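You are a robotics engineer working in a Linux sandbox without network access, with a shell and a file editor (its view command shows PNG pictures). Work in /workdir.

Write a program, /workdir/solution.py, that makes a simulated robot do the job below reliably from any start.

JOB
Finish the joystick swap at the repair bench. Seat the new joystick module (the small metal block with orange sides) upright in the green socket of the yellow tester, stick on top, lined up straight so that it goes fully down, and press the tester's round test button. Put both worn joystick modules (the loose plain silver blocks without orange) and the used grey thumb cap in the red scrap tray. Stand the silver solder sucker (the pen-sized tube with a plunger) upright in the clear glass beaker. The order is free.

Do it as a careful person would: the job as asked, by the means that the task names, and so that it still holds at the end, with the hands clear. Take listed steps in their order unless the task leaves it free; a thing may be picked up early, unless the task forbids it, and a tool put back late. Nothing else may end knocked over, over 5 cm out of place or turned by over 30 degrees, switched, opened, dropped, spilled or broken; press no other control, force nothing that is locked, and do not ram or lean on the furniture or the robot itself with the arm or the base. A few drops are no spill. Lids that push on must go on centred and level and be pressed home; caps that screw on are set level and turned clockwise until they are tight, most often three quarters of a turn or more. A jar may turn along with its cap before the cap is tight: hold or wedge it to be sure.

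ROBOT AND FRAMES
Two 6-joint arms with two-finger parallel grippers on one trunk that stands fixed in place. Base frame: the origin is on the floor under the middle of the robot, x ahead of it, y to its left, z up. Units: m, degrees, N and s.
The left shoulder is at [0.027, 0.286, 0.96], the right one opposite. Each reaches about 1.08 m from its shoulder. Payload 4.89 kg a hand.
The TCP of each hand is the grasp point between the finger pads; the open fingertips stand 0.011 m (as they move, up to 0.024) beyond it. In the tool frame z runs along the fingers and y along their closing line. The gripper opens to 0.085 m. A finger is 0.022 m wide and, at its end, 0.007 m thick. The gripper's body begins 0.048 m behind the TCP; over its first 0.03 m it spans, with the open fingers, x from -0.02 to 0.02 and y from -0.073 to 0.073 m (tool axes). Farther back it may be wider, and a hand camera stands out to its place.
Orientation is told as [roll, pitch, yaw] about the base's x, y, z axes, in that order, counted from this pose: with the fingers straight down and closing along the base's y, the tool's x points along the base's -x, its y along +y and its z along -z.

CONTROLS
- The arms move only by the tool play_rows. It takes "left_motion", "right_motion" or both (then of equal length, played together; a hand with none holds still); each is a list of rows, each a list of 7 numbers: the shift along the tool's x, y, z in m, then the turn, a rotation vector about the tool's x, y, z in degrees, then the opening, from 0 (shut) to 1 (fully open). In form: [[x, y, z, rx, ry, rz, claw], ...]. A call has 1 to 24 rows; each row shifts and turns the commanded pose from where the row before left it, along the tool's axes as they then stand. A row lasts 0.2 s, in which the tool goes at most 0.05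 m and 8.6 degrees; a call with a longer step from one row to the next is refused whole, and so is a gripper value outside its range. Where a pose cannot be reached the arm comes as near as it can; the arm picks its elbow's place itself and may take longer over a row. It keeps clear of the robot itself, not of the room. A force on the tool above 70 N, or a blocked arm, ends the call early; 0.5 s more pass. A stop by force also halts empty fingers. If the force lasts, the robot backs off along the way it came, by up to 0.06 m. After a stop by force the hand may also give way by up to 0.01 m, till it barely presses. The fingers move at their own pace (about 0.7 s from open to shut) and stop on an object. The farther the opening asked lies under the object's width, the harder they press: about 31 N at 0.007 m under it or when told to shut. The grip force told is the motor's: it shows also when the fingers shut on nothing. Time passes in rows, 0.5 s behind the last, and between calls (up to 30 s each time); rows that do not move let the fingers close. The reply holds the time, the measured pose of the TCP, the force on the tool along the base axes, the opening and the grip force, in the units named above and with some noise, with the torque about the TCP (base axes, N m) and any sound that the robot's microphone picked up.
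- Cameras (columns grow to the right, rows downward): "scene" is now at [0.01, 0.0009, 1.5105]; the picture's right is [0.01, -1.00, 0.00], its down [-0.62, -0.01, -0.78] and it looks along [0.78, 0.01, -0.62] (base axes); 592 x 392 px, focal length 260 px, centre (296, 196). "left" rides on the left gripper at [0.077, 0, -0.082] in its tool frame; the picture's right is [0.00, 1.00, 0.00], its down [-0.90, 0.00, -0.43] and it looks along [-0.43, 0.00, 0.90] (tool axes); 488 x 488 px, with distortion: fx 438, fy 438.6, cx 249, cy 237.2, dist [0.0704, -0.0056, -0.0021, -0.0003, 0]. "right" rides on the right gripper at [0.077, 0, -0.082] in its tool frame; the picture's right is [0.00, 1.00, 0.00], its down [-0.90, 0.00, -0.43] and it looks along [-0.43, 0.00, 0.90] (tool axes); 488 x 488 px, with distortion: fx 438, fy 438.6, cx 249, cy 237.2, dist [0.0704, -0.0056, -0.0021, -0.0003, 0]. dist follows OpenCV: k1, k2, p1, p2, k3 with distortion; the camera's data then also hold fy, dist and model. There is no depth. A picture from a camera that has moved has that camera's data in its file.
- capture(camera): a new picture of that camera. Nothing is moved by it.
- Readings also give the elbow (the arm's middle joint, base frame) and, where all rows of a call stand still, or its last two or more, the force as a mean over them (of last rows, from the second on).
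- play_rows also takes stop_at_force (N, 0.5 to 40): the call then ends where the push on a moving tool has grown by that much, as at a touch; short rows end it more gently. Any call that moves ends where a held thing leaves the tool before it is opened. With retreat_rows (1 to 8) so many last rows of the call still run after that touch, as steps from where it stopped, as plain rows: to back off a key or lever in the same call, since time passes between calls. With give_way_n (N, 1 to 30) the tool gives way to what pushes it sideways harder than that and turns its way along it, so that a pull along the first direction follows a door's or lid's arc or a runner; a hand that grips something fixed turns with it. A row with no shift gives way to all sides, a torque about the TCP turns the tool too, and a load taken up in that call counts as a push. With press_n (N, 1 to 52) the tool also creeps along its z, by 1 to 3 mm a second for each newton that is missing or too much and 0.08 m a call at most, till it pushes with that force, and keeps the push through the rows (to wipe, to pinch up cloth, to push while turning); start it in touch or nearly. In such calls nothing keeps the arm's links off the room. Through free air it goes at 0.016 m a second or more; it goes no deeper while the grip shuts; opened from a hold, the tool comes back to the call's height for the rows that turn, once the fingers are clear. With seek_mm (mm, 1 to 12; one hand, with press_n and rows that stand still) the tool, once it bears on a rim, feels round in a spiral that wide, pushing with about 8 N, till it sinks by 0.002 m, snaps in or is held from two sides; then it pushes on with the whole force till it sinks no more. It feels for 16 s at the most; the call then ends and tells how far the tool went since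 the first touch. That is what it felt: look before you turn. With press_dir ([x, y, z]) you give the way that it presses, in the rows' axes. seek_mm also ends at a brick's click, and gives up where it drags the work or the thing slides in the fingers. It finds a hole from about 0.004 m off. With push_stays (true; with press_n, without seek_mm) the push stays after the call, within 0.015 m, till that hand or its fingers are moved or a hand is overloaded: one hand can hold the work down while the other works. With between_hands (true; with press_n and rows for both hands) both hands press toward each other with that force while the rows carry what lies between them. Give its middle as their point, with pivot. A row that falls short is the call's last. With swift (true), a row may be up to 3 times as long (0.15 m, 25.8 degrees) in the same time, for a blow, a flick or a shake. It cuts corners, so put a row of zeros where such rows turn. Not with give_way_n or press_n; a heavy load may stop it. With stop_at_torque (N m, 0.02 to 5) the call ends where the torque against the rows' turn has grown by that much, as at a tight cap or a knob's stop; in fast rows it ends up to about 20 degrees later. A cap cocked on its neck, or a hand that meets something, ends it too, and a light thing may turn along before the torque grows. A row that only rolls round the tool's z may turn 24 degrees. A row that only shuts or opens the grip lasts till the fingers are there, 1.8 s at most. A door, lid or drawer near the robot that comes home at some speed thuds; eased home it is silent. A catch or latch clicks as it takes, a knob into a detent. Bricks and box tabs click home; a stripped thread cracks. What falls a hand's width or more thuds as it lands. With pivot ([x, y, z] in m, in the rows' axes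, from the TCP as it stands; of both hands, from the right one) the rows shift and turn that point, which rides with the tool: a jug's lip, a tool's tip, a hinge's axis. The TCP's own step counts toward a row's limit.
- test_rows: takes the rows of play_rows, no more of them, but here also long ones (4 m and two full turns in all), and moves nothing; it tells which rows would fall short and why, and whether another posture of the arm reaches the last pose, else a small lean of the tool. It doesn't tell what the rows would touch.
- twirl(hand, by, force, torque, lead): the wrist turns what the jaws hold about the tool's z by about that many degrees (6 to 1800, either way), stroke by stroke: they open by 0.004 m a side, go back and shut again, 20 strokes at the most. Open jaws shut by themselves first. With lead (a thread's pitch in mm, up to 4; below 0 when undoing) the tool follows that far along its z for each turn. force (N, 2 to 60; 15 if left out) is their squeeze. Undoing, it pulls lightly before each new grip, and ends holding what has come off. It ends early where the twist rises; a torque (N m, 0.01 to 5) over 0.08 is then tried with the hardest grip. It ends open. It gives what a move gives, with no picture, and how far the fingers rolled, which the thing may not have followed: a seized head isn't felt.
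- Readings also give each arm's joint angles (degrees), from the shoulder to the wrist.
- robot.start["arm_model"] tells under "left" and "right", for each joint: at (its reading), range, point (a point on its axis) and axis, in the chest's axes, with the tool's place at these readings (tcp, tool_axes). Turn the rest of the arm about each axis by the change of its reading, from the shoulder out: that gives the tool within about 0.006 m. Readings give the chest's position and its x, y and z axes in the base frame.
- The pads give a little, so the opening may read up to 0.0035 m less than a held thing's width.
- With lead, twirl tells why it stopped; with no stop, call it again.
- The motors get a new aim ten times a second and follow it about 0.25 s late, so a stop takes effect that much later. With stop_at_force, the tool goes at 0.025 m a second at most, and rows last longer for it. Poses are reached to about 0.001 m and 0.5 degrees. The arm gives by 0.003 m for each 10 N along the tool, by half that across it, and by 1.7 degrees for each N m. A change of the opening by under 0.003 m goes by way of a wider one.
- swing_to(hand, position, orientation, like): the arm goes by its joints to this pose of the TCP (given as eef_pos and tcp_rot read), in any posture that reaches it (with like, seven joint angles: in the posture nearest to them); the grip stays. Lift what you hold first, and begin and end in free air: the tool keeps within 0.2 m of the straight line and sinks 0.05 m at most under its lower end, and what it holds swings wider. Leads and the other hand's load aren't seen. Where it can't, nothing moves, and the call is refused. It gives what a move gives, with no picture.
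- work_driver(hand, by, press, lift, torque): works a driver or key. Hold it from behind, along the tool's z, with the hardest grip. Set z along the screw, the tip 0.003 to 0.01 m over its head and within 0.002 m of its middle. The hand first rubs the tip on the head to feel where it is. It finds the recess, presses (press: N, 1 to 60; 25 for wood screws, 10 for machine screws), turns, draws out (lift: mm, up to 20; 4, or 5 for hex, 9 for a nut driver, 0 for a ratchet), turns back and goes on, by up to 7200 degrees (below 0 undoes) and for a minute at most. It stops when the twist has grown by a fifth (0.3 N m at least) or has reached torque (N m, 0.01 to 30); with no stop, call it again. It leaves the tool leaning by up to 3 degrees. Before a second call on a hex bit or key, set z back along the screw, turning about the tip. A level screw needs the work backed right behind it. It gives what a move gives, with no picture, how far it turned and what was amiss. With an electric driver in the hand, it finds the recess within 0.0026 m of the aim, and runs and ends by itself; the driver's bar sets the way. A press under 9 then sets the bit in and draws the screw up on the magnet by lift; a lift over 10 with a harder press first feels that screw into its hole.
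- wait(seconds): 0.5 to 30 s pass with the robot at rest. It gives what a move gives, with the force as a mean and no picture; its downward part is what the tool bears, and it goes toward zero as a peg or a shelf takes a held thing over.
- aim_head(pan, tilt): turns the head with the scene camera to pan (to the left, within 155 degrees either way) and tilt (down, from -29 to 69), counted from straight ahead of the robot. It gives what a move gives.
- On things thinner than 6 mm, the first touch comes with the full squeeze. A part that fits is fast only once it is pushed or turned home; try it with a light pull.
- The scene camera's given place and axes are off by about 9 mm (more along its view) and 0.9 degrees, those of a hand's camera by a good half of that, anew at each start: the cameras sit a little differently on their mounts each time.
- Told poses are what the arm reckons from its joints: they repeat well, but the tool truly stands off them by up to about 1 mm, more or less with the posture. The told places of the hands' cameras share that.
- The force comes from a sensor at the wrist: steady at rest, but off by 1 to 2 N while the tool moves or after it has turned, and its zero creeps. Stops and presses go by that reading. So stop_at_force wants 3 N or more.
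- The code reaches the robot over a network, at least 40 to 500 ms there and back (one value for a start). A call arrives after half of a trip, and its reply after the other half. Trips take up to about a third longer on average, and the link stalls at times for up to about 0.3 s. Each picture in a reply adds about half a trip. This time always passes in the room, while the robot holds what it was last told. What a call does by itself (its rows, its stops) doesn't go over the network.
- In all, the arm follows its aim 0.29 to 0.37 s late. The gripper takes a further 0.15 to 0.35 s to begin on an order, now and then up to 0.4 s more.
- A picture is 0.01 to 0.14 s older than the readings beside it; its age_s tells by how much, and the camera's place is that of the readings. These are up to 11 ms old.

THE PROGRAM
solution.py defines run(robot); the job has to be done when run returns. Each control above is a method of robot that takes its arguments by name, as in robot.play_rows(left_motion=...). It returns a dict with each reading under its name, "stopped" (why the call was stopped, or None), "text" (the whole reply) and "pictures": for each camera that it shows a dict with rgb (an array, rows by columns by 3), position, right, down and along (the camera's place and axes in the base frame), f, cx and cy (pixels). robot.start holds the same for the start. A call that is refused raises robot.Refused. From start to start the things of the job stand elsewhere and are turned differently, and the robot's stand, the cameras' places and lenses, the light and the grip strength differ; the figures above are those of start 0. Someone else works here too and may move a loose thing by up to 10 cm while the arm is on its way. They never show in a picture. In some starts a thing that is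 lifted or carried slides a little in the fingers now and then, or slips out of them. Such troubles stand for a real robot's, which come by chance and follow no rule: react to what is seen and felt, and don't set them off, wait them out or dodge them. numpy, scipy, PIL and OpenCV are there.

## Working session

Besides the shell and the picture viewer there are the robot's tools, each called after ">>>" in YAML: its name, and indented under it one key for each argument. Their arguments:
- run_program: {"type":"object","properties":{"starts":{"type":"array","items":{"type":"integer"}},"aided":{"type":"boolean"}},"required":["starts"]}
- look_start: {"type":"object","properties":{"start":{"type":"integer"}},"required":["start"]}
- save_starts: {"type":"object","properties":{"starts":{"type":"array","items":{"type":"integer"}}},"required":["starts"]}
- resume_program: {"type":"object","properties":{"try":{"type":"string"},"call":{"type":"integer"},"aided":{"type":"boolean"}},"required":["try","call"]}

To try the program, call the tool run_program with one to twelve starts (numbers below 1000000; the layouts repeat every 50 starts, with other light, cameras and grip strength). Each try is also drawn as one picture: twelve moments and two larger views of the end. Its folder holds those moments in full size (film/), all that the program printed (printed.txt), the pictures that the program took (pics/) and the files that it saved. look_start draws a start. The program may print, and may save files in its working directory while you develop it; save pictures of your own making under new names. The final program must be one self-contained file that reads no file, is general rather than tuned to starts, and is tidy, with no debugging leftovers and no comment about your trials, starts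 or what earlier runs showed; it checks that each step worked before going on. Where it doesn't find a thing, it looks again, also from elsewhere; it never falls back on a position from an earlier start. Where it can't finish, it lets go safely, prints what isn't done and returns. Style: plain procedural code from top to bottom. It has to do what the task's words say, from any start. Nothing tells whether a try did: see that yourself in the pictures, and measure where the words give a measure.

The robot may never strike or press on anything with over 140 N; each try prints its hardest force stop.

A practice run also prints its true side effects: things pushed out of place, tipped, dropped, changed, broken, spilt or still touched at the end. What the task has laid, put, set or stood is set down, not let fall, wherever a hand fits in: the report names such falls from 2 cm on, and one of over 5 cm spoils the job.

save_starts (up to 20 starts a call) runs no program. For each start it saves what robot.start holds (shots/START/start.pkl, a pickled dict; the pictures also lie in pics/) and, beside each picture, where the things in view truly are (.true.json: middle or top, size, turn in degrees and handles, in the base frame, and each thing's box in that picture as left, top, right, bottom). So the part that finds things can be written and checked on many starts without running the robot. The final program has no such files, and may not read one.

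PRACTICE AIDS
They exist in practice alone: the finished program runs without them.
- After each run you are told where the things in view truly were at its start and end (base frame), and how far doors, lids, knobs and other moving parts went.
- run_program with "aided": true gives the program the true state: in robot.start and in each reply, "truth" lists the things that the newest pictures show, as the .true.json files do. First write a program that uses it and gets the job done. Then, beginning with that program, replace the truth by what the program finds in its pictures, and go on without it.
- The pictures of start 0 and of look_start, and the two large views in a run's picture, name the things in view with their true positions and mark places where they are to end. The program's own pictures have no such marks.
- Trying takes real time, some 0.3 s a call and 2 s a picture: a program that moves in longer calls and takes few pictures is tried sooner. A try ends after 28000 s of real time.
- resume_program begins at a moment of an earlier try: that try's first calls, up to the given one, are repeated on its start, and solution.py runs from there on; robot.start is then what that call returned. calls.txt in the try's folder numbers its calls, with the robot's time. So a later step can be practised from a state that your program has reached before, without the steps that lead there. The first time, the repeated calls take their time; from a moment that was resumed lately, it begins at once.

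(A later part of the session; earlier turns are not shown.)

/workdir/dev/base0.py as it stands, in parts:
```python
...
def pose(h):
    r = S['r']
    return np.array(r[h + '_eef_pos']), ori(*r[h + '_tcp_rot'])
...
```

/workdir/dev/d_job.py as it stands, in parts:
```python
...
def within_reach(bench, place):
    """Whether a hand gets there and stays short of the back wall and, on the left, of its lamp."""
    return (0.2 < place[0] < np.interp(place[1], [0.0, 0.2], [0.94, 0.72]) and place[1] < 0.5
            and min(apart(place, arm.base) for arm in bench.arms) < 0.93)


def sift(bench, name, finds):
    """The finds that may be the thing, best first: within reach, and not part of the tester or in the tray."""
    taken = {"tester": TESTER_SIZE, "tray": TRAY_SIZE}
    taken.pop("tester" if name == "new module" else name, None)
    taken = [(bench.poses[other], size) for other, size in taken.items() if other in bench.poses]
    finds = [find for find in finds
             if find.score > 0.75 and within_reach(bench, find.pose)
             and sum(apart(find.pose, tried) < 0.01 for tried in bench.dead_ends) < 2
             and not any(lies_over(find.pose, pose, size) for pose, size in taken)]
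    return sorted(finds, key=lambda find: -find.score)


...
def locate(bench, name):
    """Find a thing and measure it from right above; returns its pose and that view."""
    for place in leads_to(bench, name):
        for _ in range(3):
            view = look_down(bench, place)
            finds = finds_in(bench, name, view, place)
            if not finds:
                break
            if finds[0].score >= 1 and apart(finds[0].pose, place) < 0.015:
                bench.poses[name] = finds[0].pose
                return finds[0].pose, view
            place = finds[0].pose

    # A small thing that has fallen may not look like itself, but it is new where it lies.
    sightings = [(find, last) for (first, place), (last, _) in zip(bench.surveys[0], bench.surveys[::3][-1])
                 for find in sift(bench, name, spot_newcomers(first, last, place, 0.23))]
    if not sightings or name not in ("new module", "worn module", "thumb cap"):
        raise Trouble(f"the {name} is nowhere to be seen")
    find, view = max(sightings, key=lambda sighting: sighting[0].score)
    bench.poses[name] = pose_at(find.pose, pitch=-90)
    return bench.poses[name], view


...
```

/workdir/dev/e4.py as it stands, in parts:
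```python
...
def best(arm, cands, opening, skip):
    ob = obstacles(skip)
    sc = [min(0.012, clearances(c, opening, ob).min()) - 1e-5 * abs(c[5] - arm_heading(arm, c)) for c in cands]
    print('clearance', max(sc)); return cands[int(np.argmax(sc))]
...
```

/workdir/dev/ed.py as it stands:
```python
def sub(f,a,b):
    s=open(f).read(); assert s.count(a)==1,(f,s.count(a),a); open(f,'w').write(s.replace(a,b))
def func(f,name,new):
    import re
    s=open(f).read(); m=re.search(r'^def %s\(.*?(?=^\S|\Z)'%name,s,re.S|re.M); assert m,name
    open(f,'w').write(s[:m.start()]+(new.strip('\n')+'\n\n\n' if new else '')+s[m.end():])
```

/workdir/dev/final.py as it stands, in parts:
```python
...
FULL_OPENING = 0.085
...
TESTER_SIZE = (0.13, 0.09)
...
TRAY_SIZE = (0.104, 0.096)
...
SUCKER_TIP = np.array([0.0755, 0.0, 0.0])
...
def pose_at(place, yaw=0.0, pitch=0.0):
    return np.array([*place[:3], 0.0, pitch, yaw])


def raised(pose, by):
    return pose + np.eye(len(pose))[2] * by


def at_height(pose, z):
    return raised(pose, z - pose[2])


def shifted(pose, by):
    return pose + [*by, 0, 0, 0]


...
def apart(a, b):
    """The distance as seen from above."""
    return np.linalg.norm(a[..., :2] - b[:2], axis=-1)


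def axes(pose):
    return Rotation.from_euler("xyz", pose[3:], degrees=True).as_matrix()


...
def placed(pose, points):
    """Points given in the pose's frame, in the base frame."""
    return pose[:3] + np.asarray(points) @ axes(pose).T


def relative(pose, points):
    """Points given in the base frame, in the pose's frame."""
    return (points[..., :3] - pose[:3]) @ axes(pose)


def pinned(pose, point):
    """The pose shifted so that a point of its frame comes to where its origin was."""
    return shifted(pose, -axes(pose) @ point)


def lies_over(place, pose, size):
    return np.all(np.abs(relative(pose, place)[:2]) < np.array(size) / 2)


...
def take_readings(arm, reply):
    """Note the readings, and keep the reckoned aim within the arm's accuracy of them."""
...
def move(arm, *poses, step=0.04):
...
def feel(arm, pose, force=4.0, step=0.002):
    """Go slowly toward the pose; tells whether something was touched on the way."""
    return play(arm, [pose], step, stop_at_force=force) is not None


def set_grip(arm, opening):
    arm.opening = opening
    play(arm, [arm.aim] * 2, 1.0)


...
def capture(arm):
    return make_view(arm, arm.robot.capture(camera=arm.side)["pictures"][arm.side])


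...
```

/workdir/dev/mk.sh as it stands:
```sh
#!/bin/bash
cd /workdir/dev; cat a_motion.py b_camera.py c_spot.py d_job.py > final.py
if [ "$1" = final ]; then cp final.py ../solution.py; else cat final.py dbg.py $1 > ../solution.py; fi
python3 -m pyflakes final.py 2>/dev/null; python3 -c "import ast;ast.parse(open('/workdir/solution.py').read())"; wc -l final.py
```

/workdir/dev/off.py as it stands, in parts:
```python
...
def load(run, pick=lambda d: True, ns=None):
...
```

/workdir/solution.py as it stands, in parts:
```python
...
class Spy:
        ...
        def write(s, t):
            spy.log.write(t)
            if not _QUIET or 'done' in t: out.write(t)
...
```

```bash
cd /workdir/dev; cat > /tmp/e.py <<'EOF'
from ed import *
sub('d_job.py', '''            if finds[0].score >= 1 and apart(finds[0].pose, place) < 0.015:
                bench.poses[name] = finds[0].pose
                return finds[0].pose, view
            place = finds[0].pose
''', '''            best = max(finds, key=lambda find: min(find.score, 1.1) - apart(find.pose, place))
            if best.score >= 1 and apart(best.pose, place) < 0.015:
                bench.poses[name] = best.pose
                return best.pose, view
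            place = best.pose
''')
func('d_job.py', 'sift', '''def sift(bench, name, finds):
    """The finds that may be the thing: within reach, and not part of the tester or in the tray."""
    taken = {"tester": TESTER_SIZE, "tray": TRAY_SIZE}
    taken.pop("tester" if name == "new module" else name, None)
    taken = [(bench.poses[other], size) for other, size in taken.items() if other in bench.poses]
    return [find for find in finds
            if find.score > 0.75 and within_reach(bench, find.pose)
            and sum(apart(find.pose, tried) < 0.01 for tried in bench.dead_ends) < 2
            and not any(lies_over(find.pose, pose, size) for pose, size in taken)]
''')
EOF
cat ed.py; PYTHONPATH=. python3 /tmp/e.py; ./mk.sh; awk 'length>120' final.py; grep -n -A14 '^def sift' final.py; cat off.py
```

```text
def sub(f,a,b):
    s=open(f).read(); assert s.count(a)==1,(f,s.count(a),a); open(f,'w').write(s.replace(a,b))
def func(f,name,new):
    import re
    s=open(f).read(); m=re.search(r'^def %s\(.*?(?=^\S|\Z)'%name,s,re.S|re.M); assert m,name
    open(f,'w').write(s[:m.start()]+(new.strip('\n')+'\n\n\n' if new else '')+s[m.end():])
1139 final.py
706:def sift(bench, name, finds):
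707-    """The finds that may be the thing: within reach, and not part of the tester or in the tray."""
708-    taken = {"tester": TESTER_SIZE, "tray": TRAY_SIZE}
709-    taken.pop("tester" if name == "new module" else name, None)
710-    taken = [(bench.poses[other], size) for other, size in taken.items() if other in bench.poses]
711-    return [find for find in finds
712-            if find.score > 0.75 and within_reach(bench, find.pose)
713-            and sum(apart(find.pose, tried) < 0.01 for tried in bench.dead_ends) < 2
714-            and not any(lies_over(find.pose, pose, size) for pose, size in taken)]
715-
716-
717-def finds_in(bench, name, view, place):
718-    return sift(bench, name, SPOTTERS[name](view, pose_at(at_height(place, bench.height)), 0.23))
719-
720-
import glob, pickle, os, sys, time
import numpy as np, cv2
from mont import mont
from lv import bgr, rd
np.set_printoptions(precision=4, suppress=True, linewidth=200)
for f in ['a_motion.py', 'b_camera.py', 'c_spot.py']:
    if os.path.exists('/workdir/dev/' + f): exec(open('/workdir/dev/' + f).read())
_M = {}
def mounts(run):
    if run not in _M:
        m = {}
        for f in sorted(glob.glob(rd(run) + '/v*.pkl'))[::-1]:
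            d = pickle.load(open(f, 'rb')); m.setdefault(d['arm']['side'], d['arm']['mount'])
            if len(m) == 2: break
        _M[run] = m
    return _M[run]
def load(run, pick=lambda d: True, ns=None):
    for f in sorted(glob.glob(rd(run) + '/v*.pkl')):
        n = int(os.path.basename(f)[1:-4])
        if ns is not None and n not in ns: continue
        d = pickle.load(open(f, 'rb')); d['label'] = d.get('label') or ''
        if not pick(d): continue
        arm = SimpleNamespace(side=d['arm']['side'], mount=mounts(run)[d['arm']['side']], width=d['width'], pose=d['tool'], base=np.array([0.06, 0.42 if d['arm']['side'] == 'left' else -0.42, 0.96]))
        pic = d.get('picture') or dict(rgb=d['rgb'], f=d['focal'][0], fy=d['focal'][1], cx=d['centre'][0], cy=d['centre'][1], dist=d['dist'], position=d['place'], right=d['axes'][:, 0], down=d['axes'][:, 1], along=d['axes'][:, 2])
        v = make_view(arm, pic); v.truth = d['truth']; v.stack = d['stack']; v.label = d['label']; v.tag = f'{run}/{n}'; v.n = n
        yield v
def one(run, n): return next(load(run, ns=[n]))
NAMES = dict(tester='stick drift tester', tray='scrap tray', beaker='water beaker', cap='used thumb cap', module='new joystick module', worn='worn joystick module', sucker='solder sucker')
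def truth(v, k):
    out = []
    for t in v.truth or []:
        if t['name'] == NAMES[k] and 'centre' in t:
            p = pose_at(t['centre'], t['yaw'])
            if k == 'beaker': p[:3] = placed(p, [0.002, 0, 0])
            if k == 'module': p[:3] = placed(p, [-0.0012, -0.0012, 0.003])
            if k == 'sucker': p[5] = wrap(p[5] + 90)
            out.append(p)
    return out
R12 = ['12.%d' % s for s in (0, 4, 6, 7, 8, 9, 10, 11)]
```

View /workdir/runs/024_start99/film.png

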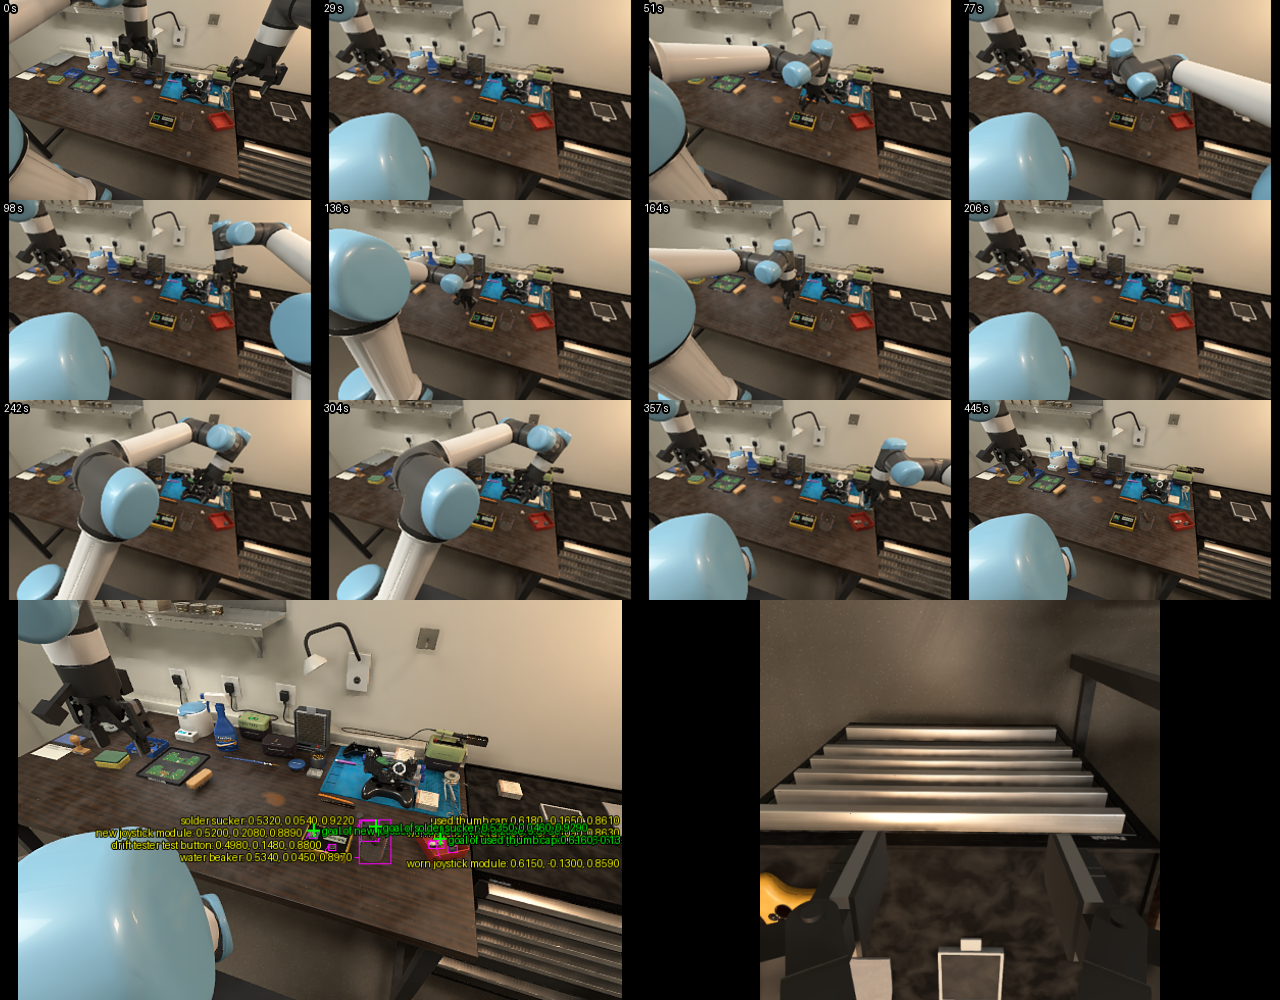

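```bash
cd /workdir/dev; for d in ../runs/020_* ../runs/024_*; do echo -n "$(basename $d): "; grep -E 'TRUTH solder' $d/log.txt | tail -2 | sed -E 's/TRUTH solder sucker//; s/inhand.*//' | tr '\n' ' '; echo; done; n=$(grep -n 'match_barrel' ../runs/024_start51/log.txt | head -1 | cut -d: -f1); sed -n "$((n-14)),\$p" ../runs/024_start51/log.txt | sed -E 's/ q \[[^]]*\]//; s/ +/ /g' | cut -c1-200; python3 - <<'EOF'
import json,glob
f=sorted(glob.glob('/workdir/shots/*/pics/*scene*.true.json'))[0]
d=json.load(open(f))
for t in (d if isinstance(d,list) else d.get('things',d)):
    if any(k in t['name'] for k in ('sucker','beaker')): print(t)
EOF
```

```text
020_start37:  [ 0.355 -0.003  1.049] -95.0 80  [ 0.359 -0.004  0.922] -96.0 62 
020_start38:  [ 0.378 -0.163  1.047] -112.0 86  [ 0.38  -0.163  0.921] -105.0 62 
020_start39:  [ 0.433 -0.151  1.05 ] -116.0 80  [ 0.437 -0.15   0.921] -115.0 61 
020_start40:  [ 0.365 -0.041  1.048] -101.0 80  [ 0.368 -0.043  0.92 ] -98.0 60 
020_start41:  [ 0.372 -0.092  1.045] -106.0 80  [ 0.386 -0.099  0.921] -113.0 62 
020_start42:  [ 0.314 -0.016  1.049] -93.0 80  [ 0.317 -0.014  0.922] -93.0 62 
020_start43:  [ 0.338 -0.257  1.05 ] -121.0 80  [ 0.34  -0.261  0.921] -129.0 62 
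020_start44:  [ 0.369 -0.203  1.05 ] -116.0 80  [ 0.373 -0.206  0.921] -119.0 61 
020_start45:  [ 0.474 -0.097  1.047] -113.0 80  [ 0.477 -0.101  0.921] -120.0 62 
020_start46:  [ 0.392 -0.138  1.049] -110.0 80  [ 0.394 -0.138  0.921] -109.0 61 
020_start47:  [ 0.521 -0.084  1.049] -115.0 80  [ 0.524 -0.087  0.921] -109.0 61 
020_start48:  [ 0.393 -0.076  1.05 ] -106.0 80  [ 0.395 -0.079  0.921] -113.0 62 
024_start51:  [ 0.382 -0.017  1.047] -99.0 80  [ 0.386 -0.02   0.921] -110.0 63 
024_start59:  [0.355 0.053 1.049] -93.0 80  [0.362 0.056 0.921] -83.0 62 
024_start60:  [ 0.403 -0.128  1.049] -111.0 80  [ 0.408 -0.131  0.921] -105.0 61 
024_start61:  [ 0.36  -0.042  1.047] -99.0 80  [ 0.364 -0.046  0.921] -108.0 62 
024_start69:  [ 0.46  -0.246  1.047] -127.0 80  [ 0.463 -0.249  0.921] -127.0 61 
024_start73:  [0.331 0.117 1.048] -89.0 80  [0.334 0.118 0.922] -77.0 62 
024_start76:  [ 0.328 -0.253  1.049] -119.0 80  [ 0.332 -0.254  0.921] -111.0 63 
024_start82:  [ 0.437 -0.11   1.046] -111.0 80  [ 0.44  -0.111  0.921] -107.0 61 
024_start83:  [ 0.484 -0.181  1.046] -122.0 82  [ 0.489 -0.186  0.921] -128.0 62 
024_start84:  [ 0.477 -0.172  1.046] -120.0 80  [ 0.48  -0.175  0.922] -122.0 62 
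024_start86:  [ 0.48  -0.052  1.049] -109.0 80  [ 0.485 -0.048  0.921] -105.0 61 
024_start99:  [0.528 0.054 1.048] -126.0 80  [0.532 0.054 0.922] -124.0 62 
185 play_rows 347.8 right 18 [0.738, -0.1924, 1.0105] [-0.2, -0.2, 8.8] F [1.2, 1.0, 0.5] w 0.0297 
186 play_rows 349.1 right 3 [0.7391, -0.1925, 0.9166] [-0.3, -0.2, 8.9] F [1.1, 0.7, 0.6] w 0.0297 
187 play_rows 354.0 right 21 4.0 [0.7389, -0.1923, 0.8814] [-0.3, -0.2, 8.8] F [0.1, -0.1, 0.0] w 0.0297 stopped in row 21 (right hand): the force on the tool changed by as much as was asked; the comm
188 play_rows 354.9 right 1 [0.7388, -0.1922, 0.8823] [-0.3, -0.2, 8.9] F [0.2, -0.3, -0.7] w 0.0297 
189 play_rows 356.4 right 2 [0.7388, -0.1922, 0.8824] [-0.3, -0.2, 8.8] F [-0.1, -0.4, -0.4] w 0.0199 
190 play_rows 358.4 right 6 [0.7387, -0.1924, 0.9326] [-0.3, -0.2, 8.8] F [0.1, 0.0, -2.2] w 0.0199 
191 play_rows 360.1 right 5 [0.7381, -0.1924, 1.0502] [-0.3, -0.2, 8.8] F [0.0, 0.1, -1.7] w 0.0199 
192 test_rows every row is in reach
193 play_rows 363.9 left 15 [0.4201, 0.1364, 1.1746] [-0.1, -19.8, -99.4] F [2.9, 7.0, -1.8] w 0.0851 
194 capture left ['look_from', 'stand_sucker']
TRUTH solder sucker [ 0.808 -0.182 1.032] -82.0 0
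195 play_rows 367.9 right 16 [0.3864, -0.0177, 1.1181] [1.1, 79.5, -8.3] F [-1.0, 1.1, -0.6] w 0.0199 
196 capture left ['stand_sucker']
TRUTH solder sucker [ 0.382 -0.017 1.047] -99.0 80
> match_barrel -> ([ 0.3802 -0.0175 1.0469 0. 79. -9.6384] 0.9457) 
197 play_rows 373.6 right 24 3.0 [0.3869, -0.0177, 1.0469] [1.1, 79.6, -8.3] F [0.4, 0.8, 0.2] w 0.0199 
198 play_rows 377.8 right 23 3.0 [0.3872, -0.017, 1.0003] [1.0, 79.6, -8.4] F [-0.8, -1.0, 0.5] w 0.0199 stopped in row 18 (right hand): the force on the tool changed by as much as was asked; the comm
199 play_rows 379.3 right 2 [0.3872, -0.017, 1.0003] [1.0, 79.6, -8.4] F [-0.3, -0.7, -0.4] w 0.0255 
200 play_rows 380.8 right 2 [0.3872, -0.017, 1.0003] [1.0, 79.6, -8.4] F [-0.6, -0.6, -0.3] w 0.0595 
201 play_rows 382.9 right 7 [0.4841, -0.0336, 1.0179] [1.0, 79.6, -8.4] F [-0.9, -0.1, 0.2] w 0.0595 
202 play_rows 384.5 right 4 [0.483, -0.0334, 1.1485] [1.0, 79.4, -8.4] F [0.3, -0.1, -0.2] w 0.0595 
203 capture left ['stand_sucker']
TRUTH solder sucker [ 0.386 -0.02 0.921] -110.0 63
> match_barrel -> ([ 0.3915 -0.0142 0.9217 0. 64. 291. ] 0.8826) 
> attempt stand_sucker -> True 
204 play_rows 388.1 right 13 [0.3512, -0.5206, 1.1999] [0.2, -0.3, 0.3] F [-0.4, -2.4, -1.5] w 0.0595 
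205 play_rows 391.8 left 15 [0.349, 0.5191, 1.2003] [-0.1, 0.1, 0.4] F [0.0, -0.7, -0.6] w 0.0851 
> attempt recover -> True 
The job is done.
real 344.4388551712036 45.071925746
{'name': 'solder sucker', 'centre': [0.858, -0.183, 0.865], 'size': [0.02, 0.151, 0.02], 'yaw': -82.0, 'tilt': 0, 'foot_top_z': [0.855, 0.875], 'box': [335, 182, 348, 207]}
{'name': 'water beaker', 'centre': [0.428, -0.209, 0.897], 'size': [0.075, 0.071, 0.095], 'yaw': -10.0, 'tilt': 0, 'foot_top_z': [0.85, 0.945], 'box': [356, 260, 390, 302]}
```

```bash
cd /workdir/dev; cat x5.py | head -30; sed -n '190,204p' ../runs/024_start51/calls.txt | cut -c1-160; grep -E 'locate beaker|calibrate' ../runs/024_start51/log.txt | tail -8
cat > x6.py <<'EOF'
def _arm(robot, side):
    s = robot.start
    arm = SimpleNamespace(robot=robot, side=side, opening=FULL_OPENING, mount=np.zeros(6), load=None, base=np.array([0.06, 0.42 if side == 'left' else -0.42, 0.96]), aim=np.append(s[side + "_eef_pos"], s[side + "_tcp_rot"]))
    take_readings(arm, s); return arm
def _tr(robot, tag):
    r = robot.capture(camera='left'); o = {}
    for t in r['truth']:
        if t['name'] in ('solder sucker', 'water beaker', 'solder sucker plunger'): o[t['name']] = t
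    s = o['solder sucker']; p = pose_at(s['centre'], s['yaw'] + 90, s['tilt'])
    print(tag, s['centre'], s['yaw'], s['tilt'], 'tip', placed(p, SUCKER_TIP).round(4), 'beaker', o['water beaker']['centre'])
    return p
def run(robot):
    arm = _arm(robot, 'right'); arm.opening = 0
    p = _tr(robot, 'start')
    tip = relative(arm.pose, placed(p, SUCKER_TIP))
    centre = np.array([*CENTRE, 0.854])
    yaw = arm.aim[5]
    goal = pinned(pose_at(placed(pose_at(centre, yaw), [-OFF, 0, 0]), yaw, arm.aim[4] + (90 - LEAN + 3 - p[4])), tip)
    move(arm, raised(goal, 0.12))
    move(arm, raised(goal, 0.015), step=0.01)
    feel(arm, raised(goal, -0.01), force=3.0, step=0.001)
    _tr(robot, 'down')
    move(arm, pinned(pose_at(placed(arm.aim, tip), yaw, arm.aim[4] - 3), tip), step=0.002)
    _tr(robot, 'leant')
    set_grip(arm, 0.026); _tr(robot, 'open')
    set_grip(arm, 0.06); _tr(robot, 'wide')
    move(arm, shifted(arm.aim, axes(arm.aim)[:, 2] * 0.1), step=0.015); _tr(robot, 'back')
    for i in range(3):
        robot.wait(seconds=10); _tr(robot, 'wait')
CENTRE = (0.3943, -0.018); OFF = 0.0; LEAN = 14.5
EOF
cat final.py x6.py > ../solution.py
```

```text
def _run(robot):
    arm = make_arm(robot, 'left')
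    for yaw in (-35, 0, 30):
        move(arm, viewpoint(np.array([0.85, 0.27, 1.22]), 0.4, yaw, -62))
        capture(arm)
190 358.4 s play_rows
191 360.1 s play_rows
192 360.1 s test_rows
193 363.9 s play_rows
194 363.9 s capture
195 367.9 s play_rows
196 367.9 s capture
197 373.6 s play_rows
198 377.8 s play_rows
199 379.3 s play_rows
200 380.8 s play_rows
201 382.9 s play_rows
202 384.5 s play_rows
203 384.6 s capture
204 388.1 s play_rows
44 capture right ['look_from', 'calibrate', 'get_bearings']
> calibrate -> None (array([-4.3135, -3.2656,  5.0847,  4.0765,  5.0873,  3.8666]), array([  0.5199,   0.1198,   0.8781,   0.    ,   0.    , 270.2073]))
> locate beaker -> ([ 0.394  -0.018   0.9438  0.      0.      0.    ] .) 
> locate beaker -> ([ 0.394  -0.018   0.9438  0.      0.      0.    ] .) 
> locate beaker -> ([ 0.394  -0.018   0.9438  0.      0.      0.    ] .) 
> locate beaker -> ([ 0.393  -0.018   0.9438  0.      0.      0.    ] .) 
> locate beaker -> ([ 0.393  -0.018   0.9438  0.      0.      0.    ] .) 
> locate beaker -> ([ 0.393  -0.018   0.9438  0.      0.      0.    ] .) 
```

>>> resume_program:
  try: "024_start51"
  call: 195
  aided: true

```text
start 51: the program ran to its end; ended at 416 s after 19 calls; force stops 0; side effects: none; picture: runs/025_start51/film.png
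truly, at the start (base frame, m): new joystick module middle [0.607, 0.051, 0.861], turned -96.0 degrees; tester socket top [0.52, 0.158, 0.878], turned -90.0 degrees; drift tester test button middle [0.498, 0.098, 0.88], slid to -0.0 (shut 0.0, open 0.002); worn joystick module middle [0.862, -0.149, 0.866], turned -114.0 degrees; scrap tray top [0.571, -0.144, 0.852], turned -15.0 degrees; worn joystick module middle [0.668, -0.082, 0.857], turned -90.0 degrees; used thumb cap middle [0.444, 0.168, 0.859], turned -163.0 degrees; solder sucker middle [0.808, -0.183, 0.865], turned -82.0 degrees; water beaker middle [0.396, -0.017, 0.897], turned -150.0 degrees; stick drift tester middle [0.52, 0.12, 0.867], turned -90.0 degrees; tweezers middle [0.691, 0.132, 0.853], turned -90.0 degrees; tweezers leg middle [0.696, 0.13, 0.853], turned to -0.0 degrees (shut 0.0, open 4.0); pry tool middle [0.716, 0.145, 0.852], turned -94.0 degrees; scrap tray middle [0.571, -0.144, 0.867], turned -15.0 degrees; solder sucker plunger middle [0.698, -0.199, 0.865], slid to -0.0 (shut 0.0, open 0.036)
truly, at the end (base frame, m): new joystick module middle [0.52, 0.158, 0.889], turned -91.0 degrees; tester socket top [0.52, 0.158, 0.878], turned -90.0 degrees; drift tester test button middle [0.498, 0.098, 0.88], slid to -0.0 (shut 0.0, open 0.002); worn joystick module middle [0.545, -0.137, 0.863], turned 166.0 degrees; scrap tray top [0.571, -0.144, 0.852], turned -15.0 degrees; worn joystick module middle [0.572, -0.143, 0.859], turned -105.0 degrees; used thumb cap middle [0.597, -0.149, 0.861], turned -178.0 degrees; solder sucker middle [0.386, -0.019, 0.921], turned -104.0 degrees; water beaker middle [0.396, -0.017, 0.897], turned -150.0 degrees; solder sucker release button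 middle [0.37, -0.018, 0.976], slid to -0.0 (shut 0.0, open 0.002); solder sucker plunger middle [0.333, -0.012, 1.02], slid to -0.0 (shut 0.0, open 0.036); stick drift tester middle [0.52, 0.12, 0.867], turned -90.0 degrees; scrap tray middle [0.571, -0.144, 0.867], turned -15.0 degrees; tweezers middle [0.691, 0.132, 0.853], turned -90.0 degrees; tweezers leg middle [0.696, 0.13, 0.853], turned to -0.0 degrees (shut 0.0, open 4.0); pry tool middle [0.716, 0.145, 0.852], turned -94.0 degrees
truly, parts that move: drift tester test button slides from 0 (shut) to 2 (open) mm: -0 at the start, -0 to 1.4 on the way, -0 at the end; tweezers leg turns from 0 (shut) to 4 (open) degrees: -0 at the start, -0 to -0 on the way, -0 at the end; solder sucker plunger slides from 0 (shut) to 36 (open) mm: -0 at the start, -0 to -0 on the way, -0 at the end; long jaw clamp screw turns from 0 (shut) to 720 (open) degrees: 1.3 at the start, 1.3 to 1.3 on the way, 1.3 at the end; long holder jaw slides from 0 (shut) to 8 (open) mm: 0 at the start, 0 to 0 on the way, 0 at the end; solder sucker release button slides from 0 (shut) to 2 (open) mm: -0 at the start, -0 to -0 on the way, -0 at the end; forceps arm turns from 0 (shut) to 32 (open) degrees: 0 at the start, 0 to 0 on the way, 0 at the end; short jaw clamp screw turns from 0 (shut) to 63 (open) degrees: 1.5 at the start, 1.5 to 1.5 on the way, 1.5 at the end
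start [0.382, -0.017, 1.047] -99.0 80 tip [ 0.3949 -0.0191  0.9726] beaker [0.396, -0.017, 0.897]
down [0.378, -0.016, 0.928] -98.0 78 tip [ 0.3935 -0.0182  0.8541] beaker [0.396, -0.017, 0.897]
leant [0.375, -0.015, 0.928] -98.0 75 tip [ 0.3944 -0.0177  0.8551] beaker [0.394, -0.017, 0.898]
open [0.386, -0.019, 0.921] -104.0 62 tip [ 0.4204 -0.0276  0.8543] beaker [0.396, -0.017, 0.897]
wide [0.386, -0.019, 0.921] -104.0 62 tip [ 0.4204 -0.0276  0.8543] beaker [0.396, -0.017, 0.897]
back [0.386, -0.019, 0.921] -104.0 62 tip [ 0.4204 -0.0276  0.8543] beaker [0.396, -0.017, 0.897]
wait [0.386, -0.019, 0.921] -104.0 62 tip [ 0.4204 -0.0276  0.8543] beaker [0.396, -0.017, 0.897]
wait [0.386, -0.019, 0.921] -104.0 62 tip [ 0.4204 -0.0276  0.8543] beaker [0.396, -0.017, 0.897]
wait [0.386, -0.019, 0.921] -104.0 62 tip [ 0.4204 -0.0276  0.8543] beaker [0.396, -0.017, 0.897]
```

```bash
cd /workdir/dev; sed -i 's/^CENTRE = .*/CENTRE = (0.3940, -0.018); OFF = 0.010; LEAN = 7.0/' x6.py; cat final.py x6.py > ../solution.py
```

```text
(no output)
```

>>> resume_program:
  try: "024_start51"
  call: 195
  aided: true

```text
start 51: the program ran to its end; ended at 415 s after 19 calls; force stops 0; side effects: none; picture: runs/026_start51/film.png
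truly, at the start (base frame, m): new joystick module middle [0.607, 0.051, 0.861], turned -96.0 degrees; tester socket top [0.52, 0.158, 0.878], turned -90.0 degrees; drift tester test button middle [0.498, 0.098, 0.88], slid to -0.0 (shut 0.0, open 0.002); worn joystick module middle [0.862, -0.149, 0.866], turned -114.0 degrees; scrap tray top [0.571, -0.144, 0.852], turned -15.0 degrees; worn joystick module middle [0.668, -0.082, 0.857], turned -90.0 degrees; used thumb cap middle [0.444, 0.168, 0.859], turned -163.0 degrees; solder sucker middle [0.808, -0.183, 0.865], turned -82.0 degrees; water beaker middle [0.396, -0.017, 0.897], turned -150.0 degrees; stick drift tester middle [0.52, 0.12, 0.867], turned -90.0 degrees; tweezers middle [0.691, 0.132, 0.853], turned -90.0 degrees; tweezers leg middle [0.696, 0.13, 0.853], turned to -0.0 degrees (shut 0.0, open 4.0); pry tool middle [0.716, 0.145, 0.852], turned -94.0 degrees; scrap tray middle [0.571, -0.144, 0.867], turned -15.0 degrees; solder sucker plunger middle [0.698, -0.199, 0.865], slid to -0.0 (shut 0.0, open 0.036)
truly, at the end (base frame, m): new joystick module middle [0.52, 0.158, 0.889], turned -91.0 degrees; tester socket top [0.52, 0.158, 0.878], turned -90.0 degrees; drift tester test button middle [0.498, 0.098, 0.88], slid to -0.0 (shut 0.0, open 0.002); worn joystick module middle [0.545, -0.137, 0.863], turned 166.0 degrees; scrap tray top [0.571, -0.144, 0.852], turned -15.0 degrees; worn joystick module middle [0.572, -0.143, 0.859], turned -105.0 degrees; used thumb cap middle [0.597, -0.149, 0.861], turned -178.0 degrees; solder sucker middle [0.386, -0.02, 0.921], turned -104.0 degrees; water beaker middle [0.396, -0.017, 0.897], turned -150.0 degrees; solder sucker release button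 middle [0.369, -0.019, 0.976], slid to -0.0 (shut 0.0, open 0.002); solder sucker plunger middle [0.333, -0.012, 1.02], slid to -0.0 (shut 0.0, open 0.036); scrap tray middle [0.571, -0.144, 0.867], turned -15.0 degrees; stick drift tester middle [0.52, 0.12, 0.867], turned -90.0 degrees; tweezers middle [0.691, 0.132, 0.853], turned -90.0 degrees; tweezers leg middle [0.696, 0.13, 0.853], turned to -0.0 degrees (shut 0.0, open 4.0); pry tool middle [0.716, 0.145, 0.852], turned -94.0 degrees
truly, parts that move: drift tester test button slides from 0 (shut) to 2 (open) mm: -0 at the start, -0 to -0 on the way, -0 at the end; tweezers leg turns from 0 (shut) to 4 (open) degrees: -0 at the start, -0 to -0 on the way, -0 at the end; solder sucker plunger slides from 0 (shut) to 36 (open) mm: -0 at the start, -0 to -0 on the way, -0 at the end; solder sucker release button slides from 0 (shut) to 2 (open) mm: -0 at the start, -0 to -0 on the way, -0 at the end
start [0.382, -0.017, 1.047] -99.0 80 tip [ 0.3949 -0.0191  0.9726] beaker [0.396, -0.017, 0.897]
down [0.378, -0.015, 0.929] -98.0 86 tip [ 0.3832 -0.0157  0.8537] beaker [0.396, -0.017, 0.897]
leant [0.374, -0.015, 0.929] -98.0 83 tip [ 0.3831 -0.0163  0.8541] beaker [0.395, -0.017, 0.898]
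open [0.386, -0.02, 0.921] -104.0 62 tip [ 0.4204 -0.0286  0.8543] beaker [0.396, -0.017, 0.897]
wide [0.386, -0.02, 0.921] -104.0 62 tip [ 0.4204 -0.0286  0.8543] beaker [0.396, -0.017, 0.897]
back [0.386, -0.02, 0.921] -104.0 62 tip [ 0.4204 -0.0286  0.8543] beaker [0.396, -0.017, 0.897]
wait [0.386, -0.02, 0.921] -104.0 62 tip [ 0.4204 -0.0286  0.8543] beaker [0.396, -0.017, 0.897]
wait [0.386, -0.02, 0.921] -104.0 62 tip [ 0.4204 -0.0286  0.8543] beaker [0.396, -0.017, 0.897]
wait [0.386, -0.02, 0.921] -104.0 62 tip [ 0.4204 -0.0286  0.8543] beaker [0.396, -0.017, 0.897]
```

```bash
cd /workdir/dev; sed -i 's/^CENTRE = .*/CENTRE = (0.3940, -0.018); OFF = 0.014; LEAN = 3.0/' x6.py; cat final.py x6.py > ../solution.py
```

```text
(no output)
```

>>> resume_program:
  try: "024_start51"
  call: 195
  aided: true

```text
start 51: the program ran to its end; ended at 415 s after 19 calls; force stops 0; side effects: none; picture: runs/027_start51/film.png
truly, at the start (base frame, m): new joystick module middle [0.607, 0.051, 0.861], turned -96.0 degrees; tester socket top [0.52, 0.158, 0.878], turned -90.0 degrees; drift tester test button middle [0.498, 0.098, 0.88], slid to -0.0 (shut 0.0, open 0.002); worn joystick module middle [0.862, -0.149, 0.866], turned -114.0 degrees; scrap tray top [0.571, -0.144, 0.852], turned -15.0 degrees; worn joystick module middle [0.668, -0.082, 0.857], turned -90.0 degrees; used thumb cap middle [0.444, 0.168, 0.859], turned -163.0 degrees; solder sucker middle [0.808, -0.183, 0.865], turned -82.0 degrees; water beaker middle [0.396, -0.017, 0.897], turned -150.0 degrees; stick drift tester middle [0.52, 0.12, 0.867], turned -90.0 degrees; tweezers middle [0.691, 0.132, 0.853], turned -90.0 degrees; tweezers leg middle [0.696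, 0.13, 0.853], turned to -0.0 degrees (shut 0.0, open 4.0); pry tool middle [0.716, 0.145, 0.852], turned -94.0 degrees; scrap tray middle [0.571, -0.144, 0.867], turned -15.0 degrees; solder sucker plunger middle [0.698, -0.199, 0.865], slid to -0.0 (shut 0.0, open 0.036)
truly, at the end (base frame, m): new joystick module middle [0.52, 0.158, 0.889], turned -91.0 degrees; tester socket top [0.52, 0.158, 0.878], turned -90.0 degrees; drift tester test button middle [0.498, 0.098, 0.88], slid to -0.0 (shut 0.0, open 0.002); scrap tray top [0.571, -0.144, 0.852], turned -15.0 degrees; used thumb cap middle [0.597, -0.149, 0.861], turned -178.0 degrees; solder sucker middle [0.374, -0.015, 0.929], turned -98.0 degrees; water beaker middle [0.396, -0.017, 0.897], turned -150.0 degrees; solder sucker release button middle [0.382, -0.016, 0.986], slid to -0.0 (shut 0.0, open 0.002); solder sucker plunger middle [0.367, -0.013, 1.041], slid to -0.0 (shut 0.0, open 0.036); scrap tray middle [0.571, -0.144, 0.867], turned -15.0 degrees; stick drift tester middle [0.52, 0.12, 0.867], turned -90.0 degrees; tweezers middle [0.691, 0.132, 0.853], turned -90.0 degrees; tweezers leg middle [0.696, 0.13, 0.853], turned to -0.0 degrees (shut 0.0, open 4.0); pry tool middle [0.716, 0.145, 0.852], turned -94.0 degrees; controller front shell middle [0.789, -0.012, 0.871], turned -90.0 degrees; joystick carton middle [0.786, -0.137, 0.866], turned -92.0 degrees
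truly, parts that move: drift tester test button slides from 0 (shut) to 2 (open) mm: -0 at the start, -0 to -0 on the way, -0 at the end; tweezers leg turns from 0 (shut) to 4 (open) degrees: -0 at the start, -0 to -0 on the way, -0 at the end; solder sucker plunger slides from 0 (shut) to 36 (open) mm: -0 at the start, -0 to -0 on the way, -0 at the end; solder sucker release button slides from 0 (shut) to 2 (open) mm: -0 at the start, -0 to -0 on the way, -0 at the end
start [0.382, -0.017, 1.047] -99.0 80 tip [ 0.3949 -0.0191  0.9726] beaker [0.396, -0.017, 0.897]
down [0.379, -0.016, 0.929] -98.0 90 tip [ 0.379  -0.016   0.8535] beaker [0.396, -0.017, 0.897]
leant [0.375, -0.015, 0.93] -98.0 87 tip [ 0.3789 -0.0155  0.8546] beaker [0.396, -0.017, 0.897]
open [0.374, -0.015, 0.929] -98.0 86 tip [ 0.3792 -0.0157  0.8537] beaker [0.396, -0.017, 0.897]
wide [0.374, -0.015, 0.929] -98.0 86 tip [ 0.3792 -0.0157  0.8537] beaker [0.396, -0.017, 0.897]
back [0.374, -0.015, 0.929] -98.0 86 tip [ 0.3792 -0.0157  0.8537] beaker [0.396, -0.017, 0.897]
wait [0.374, -0.015, 0.929] -98.0 86 tip [ 0.3792 -0.0157  0.8537] beaker [0.396, -0.017, 0.897]
wait [0.374, -0.015, 0.929] -98.0 86 tip [ 0.3792 -0.0157  0.8537] beaker [0.396, -0.017, 0.897]
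wait [0.374, -0.015, 0.929] -98.0 86 tip [ 0.3792 -0.0157  0.8537] beaker [0.396, -0.017, 0.897]
```

```bash
cd /workdir/dev; cat > x6.py <<'EOF'
def _arm(robot, side):
    s = robot.start
    arm = SimpleNamespace(robot=robot, side=side, opening=FULL_OPENING, mount=np.zeros(6), load=None, base=np.array([0.06, 0.42 if side == 'left' else -0.42, 0.96]), aim=np.append(s[side + "_eef_pos"], s[side + "_tcp_rot"]))
    take_readings(arm, s); return arm
def _tr(robot):
    r = robot.capture(camera='left'); o = {t['name']: t for t in r['truth']}
    s = o['solder sucker']; b = o['water beaker']
    p = pose_at(s['centre'], s['yaw'] + 90, s['tilt'])
    if 'solder sucker plunger' in o:
        d = np.subtract(s['centre'], o['solder sucker plunger']['centre']); d /= np.linalg.norm(d)
    else: d = axes(p)[:, 0]
    return np.array(s['centre']), d, placed(pose_at(b['centre'], b['yaw']), [0.002, 0, 0])
def _say(state, yaw):
    c, d, b = state; f = pose_at(b, yaw)
    return 'tip %s rim %s' % ((relative(f, c + 0.0755 * d)[:2] * 1000).round(0), (relative(f, c + (0.944 - c[2]) / d[2] * d)[:2] * 1000).round(0))
def run(robot):
    arm = _arm(robot, 'right'); arm.opening = 0
    yaw = arm.aim[5] - arm.aim[3]
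    for off, lean, side in CONFIGS:
        c, d, b = _tr(robot)
        tip = relative(arm.pose, c + 0.0755 * d); dl = d @ axes(arm.pose)
        droop = np.degrees(np.arctan2(-dl[2], dl[0]))
        goal = pinned(pose_at(placed(pose_at(at_height(b, 0.854), yaw), [-off / 1000, side / 1000, 0]), yaw, min(89, 90 - lean - droop)), tip)
        move(arm, raised(goal, 0.03), step=0.01)
        feel(arm, raised(goal, -0.01), force=3.0, step=0.002)
        a = _say(_tr(robot), yaw)
        set_grip(arm, 0.026); set_grip(arm, 0.06); robot.wait(seconds=3)
        c, d, b = st = _tr(robot)
        print((off, lean, side), 'droop %.1f %.1f' % (droop, np.degrees(dl[1])), a, '->', _say(st, yaw), 'lean %.1f' % np.degrees(np.arccos(-d[2])))
        dl = d @ axes(pose_at(b, yaw))
        move(arm, pinned(pose_at(c - 0.07 * d, yaw, np.degrees(np.arctan2(-dl[2], dl[0])) - 4), [0, 0, -0.0165]), step=0.01)
        set_grip(arm, 0.03); set_grip(arm, 0)
        move(arm, shifted(arm.aim, -d * 0.03), step=0.01)
CONFIGS = [(14, 3, 0), (12, 3, 0), (10, 5, 0), (8, 7, 0), (4, 9.5, 0), (16, 1.5, 0), (18, 1.5, 0), (16, 4, 0), (14, 5.5, 0), (14, 3, 2), (14, 3, 4), (14, 3, -2), (14, 3, -4), (14, 1.5, 0)]
EOF
cat final.py x6.py > ../solution.py
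```

```text
(no output)
```

>>> resume_program:
  try: "024_start51"
  call: 195
  aided: true

```text
start 51: the program ran to its end; ended at 646 s after 170 calls; force stops 0; side effects: sucker is still touched; picture: runs/028_start51/film.png
truly, at the start (base frame, m): new joystick module middle [0.607, 0.051, 0.861], turned -96.0 degrees; tester socket top [0.52, 0.158, 0.878], turned -90.0 degrees; drift tester test button middle [0.498, 0.098, 0.88], slid to -0.0 (shut 0.0, open 0.002); worn joystick module middle [0.862, -0.149, 0.866], turned -114.0 degrees; scrap tray top [0.571, -0.144, 0.852], turned -15.0 degrees; worn joystick module middle [0.668, -0.082, 0.857], turned -90.0 degrees; used thumb cap middle [0.444, 0.168, 0.859], turned -163.0 degrees; solder sucker middle [0.808, -0.183, 0.865], turned -82.0 degrees; water beaker middle [0.396, -0.017, 0.897], turned -150.0 degrees; stick drift tester middle [0.52, 0.12, 0.867], turned -90.0 degrees; tweezers middle [0.691, 0.132, 0.853], turned -90.0 degrees; tweezers leg middle [0.696, 0.13, 0.853], turned to -0.0 degrees (shut 0.0, open 4.0); pry tool middle [0.716, 0.145, 0.852], turned -94.0 degrees; scrap tray middle [0.571, -0.144, 0.867], turned -15.0 degrees; solder sucker plunger middle [0.698, -0.199, 0.865], slid to -0.0 (shut 0.0, open 0.036)
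truly, at the end (base frame, m): new joystick module middle [0.52, 0.158, 0.889], turned -91.0 degrees; tester socket top [0.52, 0.158, 0.878], turned -90.0 degrees; drift tester test button middle [0.498, 0.098, 0.88], slid to -0.0 (shut 0.0, open 0.002); worn joystick module middle [0.545, -0.137, 0.863], turned 166.0 degrees; scrap tray top [0.571, -0.144, 0.852], turned -15.0 degrees; worn joystick module middle [0.572, -0.143, 0.859], turned -105.0 degrees; used thumb cap middle [0.597, -0.149, 0.861], turned -178.0 degrees; solder sucker middle [0.382, 0.02, 0.952], turned -72.0 degrees; water beaker middle [0.38, 0.006, 0.897], turned -161.0 degrees; solder sucker plunger middle [0.424, 0.04, 1.054], slid to -0.0 (shut 0.0, open 0.036); stick drift tester middle [0.52, 0.12, 0.867], turned -90.0 degrees; scrap tray middle [0.571, -0.144, 0.867], turned -15.0 degrees; tweezers middle [0.691, 0.132, 0.853], turned -90.0 degrees; pry tool middle [0.716, 0.145, 0.852], turned -94.0 degrees; controller front shell middle [0.789, -0.012, 0.871], turned -90.0 degrees
truly, parts that move: drift tester test button slides from 0 (shut) to 2 (open) mm: -0 at the start, -0 to -0 on the way, -0 at the end; tweezers leg turns from 0 (shut) to 4 (open) degrees: -0 at the start, -0 to -0 on the way, -0 at the end; solder sucker plunger slides from 0 (shut) to 36 (open) mm: -0 at the start, -0 to -0 on the way, -0 at the end; solder sucker release button slides from 0 (shut) to 2 (open) mm: -0 at the start, -0 to 2.5 on the way, -0 at the end
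(14, 3, 0) droop -0.1 -0.6 tip [-15.   1.] rim [-19.   1.] -> tip [-16.  -1.] rim [-22.   1.] lean 3.9
(12, 3, 0) droop 3.5 -0.2 tip [-15.  -0.] rim [-18.   0.] -> tip [-13.   1.] rim [-21.   1.] lean 5.2
(10, 5, 0) droop 3.7 -0.5 tip [-11.  -0.] rim [-19.   0.] -> tip [28. -2.] rim [-20.  -4.] lean 28.4
(8, 7, 0) droop 3.5 0.6 tip [-11.  -0.] rim [-21.  -1.] -> tip [29.  5.] rim [-20.  -2.] lean 29.3
(4, 9.5, 0) droop 4.2 0.4 tip [-6. -0.] rim [-21.  -1.] -> tip [29.  4.] rim [-20.  -2.] lean 28.9
(16, 1.5, 0) droop 3.7 1.2 tip [-17.  -1.] rim [-19.  -2.] -> tip [-28.  -4.] rim [10. -3.] lean 22.9
(18, 1.5, 0) droop 9.3 -0.0 tip [-15.  10.] rim [-16.   9.] -> tip [-15.  11.] rim [-15.  11.] lean 0.0
(16, 4, 0) droop 3.7 -0.3 tip [-18.   0.] rim [-23.   0.] -> tip [-27.   6.] rim [5. 4.] lean 19.8
(14, 5.5, 0) droop 12.5 0.8 tip [ -4. -18.] rim [-12. -17.] -> tip [27. -8.] rim [-20.   1.] lean 28.2
(14, 3, 2) droop 2.6 0.0 tip [-17.   3.] rim [-20.   3.] -> tip [-17.   4.] rim [-21.   2.] lean 3.2
(14, 3, 4) droop 3.5 0.8 tip [-16.   3.] rim [-20.   2.] -> tip [-16.   3.] rim [-21.   1.] lean 3.7
(14, 3, -2) droop 3.4 -0.1 tip [-16.  -2.] rim [-20.  -2.] -> tip [-14.  -2.] rim [-19.  11.] lean 8.4
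(14, 3, -4) droop 13.7 -8.2 tip [-15.  -4.] rim [-19.   9.] -> tip [ -8. -26.] rim [-13.  12.] lean 23.2
(14, 1.5, 0) droop 13.4 -1.9 tip [-15.   0.] rim [-17.   3.] -> tip [-13.  -4.] rim [-13.  14.] lean 11.4
```

```bash
cd /workdir/dev; python3 - <<'EOF'
s=open('x6.py').read()
s=s[:s.index('def run(robot)')]+'''def run(robot):
    arm = _arm(robot, 'right'); arm.opening = 0
    yaw = arm.aim[5] - arm.aim[3]; known = None
    for lean, relief in CONFIGS:
        c, d, b = _tr(robot)
        tip = relative(arm.pose, c + 0.0755 * d); dl = d @ axes(arm.pose)
        droop = np.degrees(np.arctan2(-dl[2], dl[0])) if known is None else known
        goal = pinned(pose_at(at_height(b, 0.854), yaw, min(89.3, 90 - lean - droop)), tip)
        move(arm, raised(goal, 0.03), step=0.01)
        feel(arm, raised(goal, -0.01), force=3.0, step=0.002)
        if relief: move(arm, raised(arm.aim, relief))
        f = robot.wait(seconds=0.5)['right_ft_force']
        v = axes(arm.pose) @ Rotation.from_euler('y', droop, degrees=True).apply([1, 0, 0]) @ axes(pose_at(b, yaw))
        set_grip(arm, 0.024); set_grip(arm, 0.06); g = robot.wait(seconds=3)['right_ft_force']
        c, d, b = st = _tr(robot)
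        l = np.degrees(np.arccos(-d[2]))
        print((lean, relief), 'droop %.1f' % droop, known is not None, 'held', np.degrees(v[:2]).round(1), 'preload %.1f' % (f[2] - g[2]), '->', _say(st, yaw), 'lean %.1f' % l)
        dl = d @ axes(pose_at(b, yaw))
        move(arm, pinned(pose_at(c - 0.07 * d, yaw, np.degrees(np.arctan2(-dl[2], dl[0])) - 6), [0, 0, -0.0165]), step=0.01)
        set_grip(arm, 0.03); set_grip(arm, 0)
        known = 90 - arm.pose[4] if l < 0.8 else None
        move(arm, shifted(arm.aim, -d * 0.03), step=0.01)
CONFIGS = [(0, 0), (0, 0), (0, 0.001), (0.7, 0), (-0.7, 0), (1.2, 0), (-1.2, 0), (1.2, 0.001), (-1.2, 0.001), (1.7, 0), (1.7, 0.001), (2.2, 0), (2.7, 0)]
'''
open('x6.py','w').write(s)
EOF
cat final.py x6.py > ../solution.py
```

```text
(no output)
```

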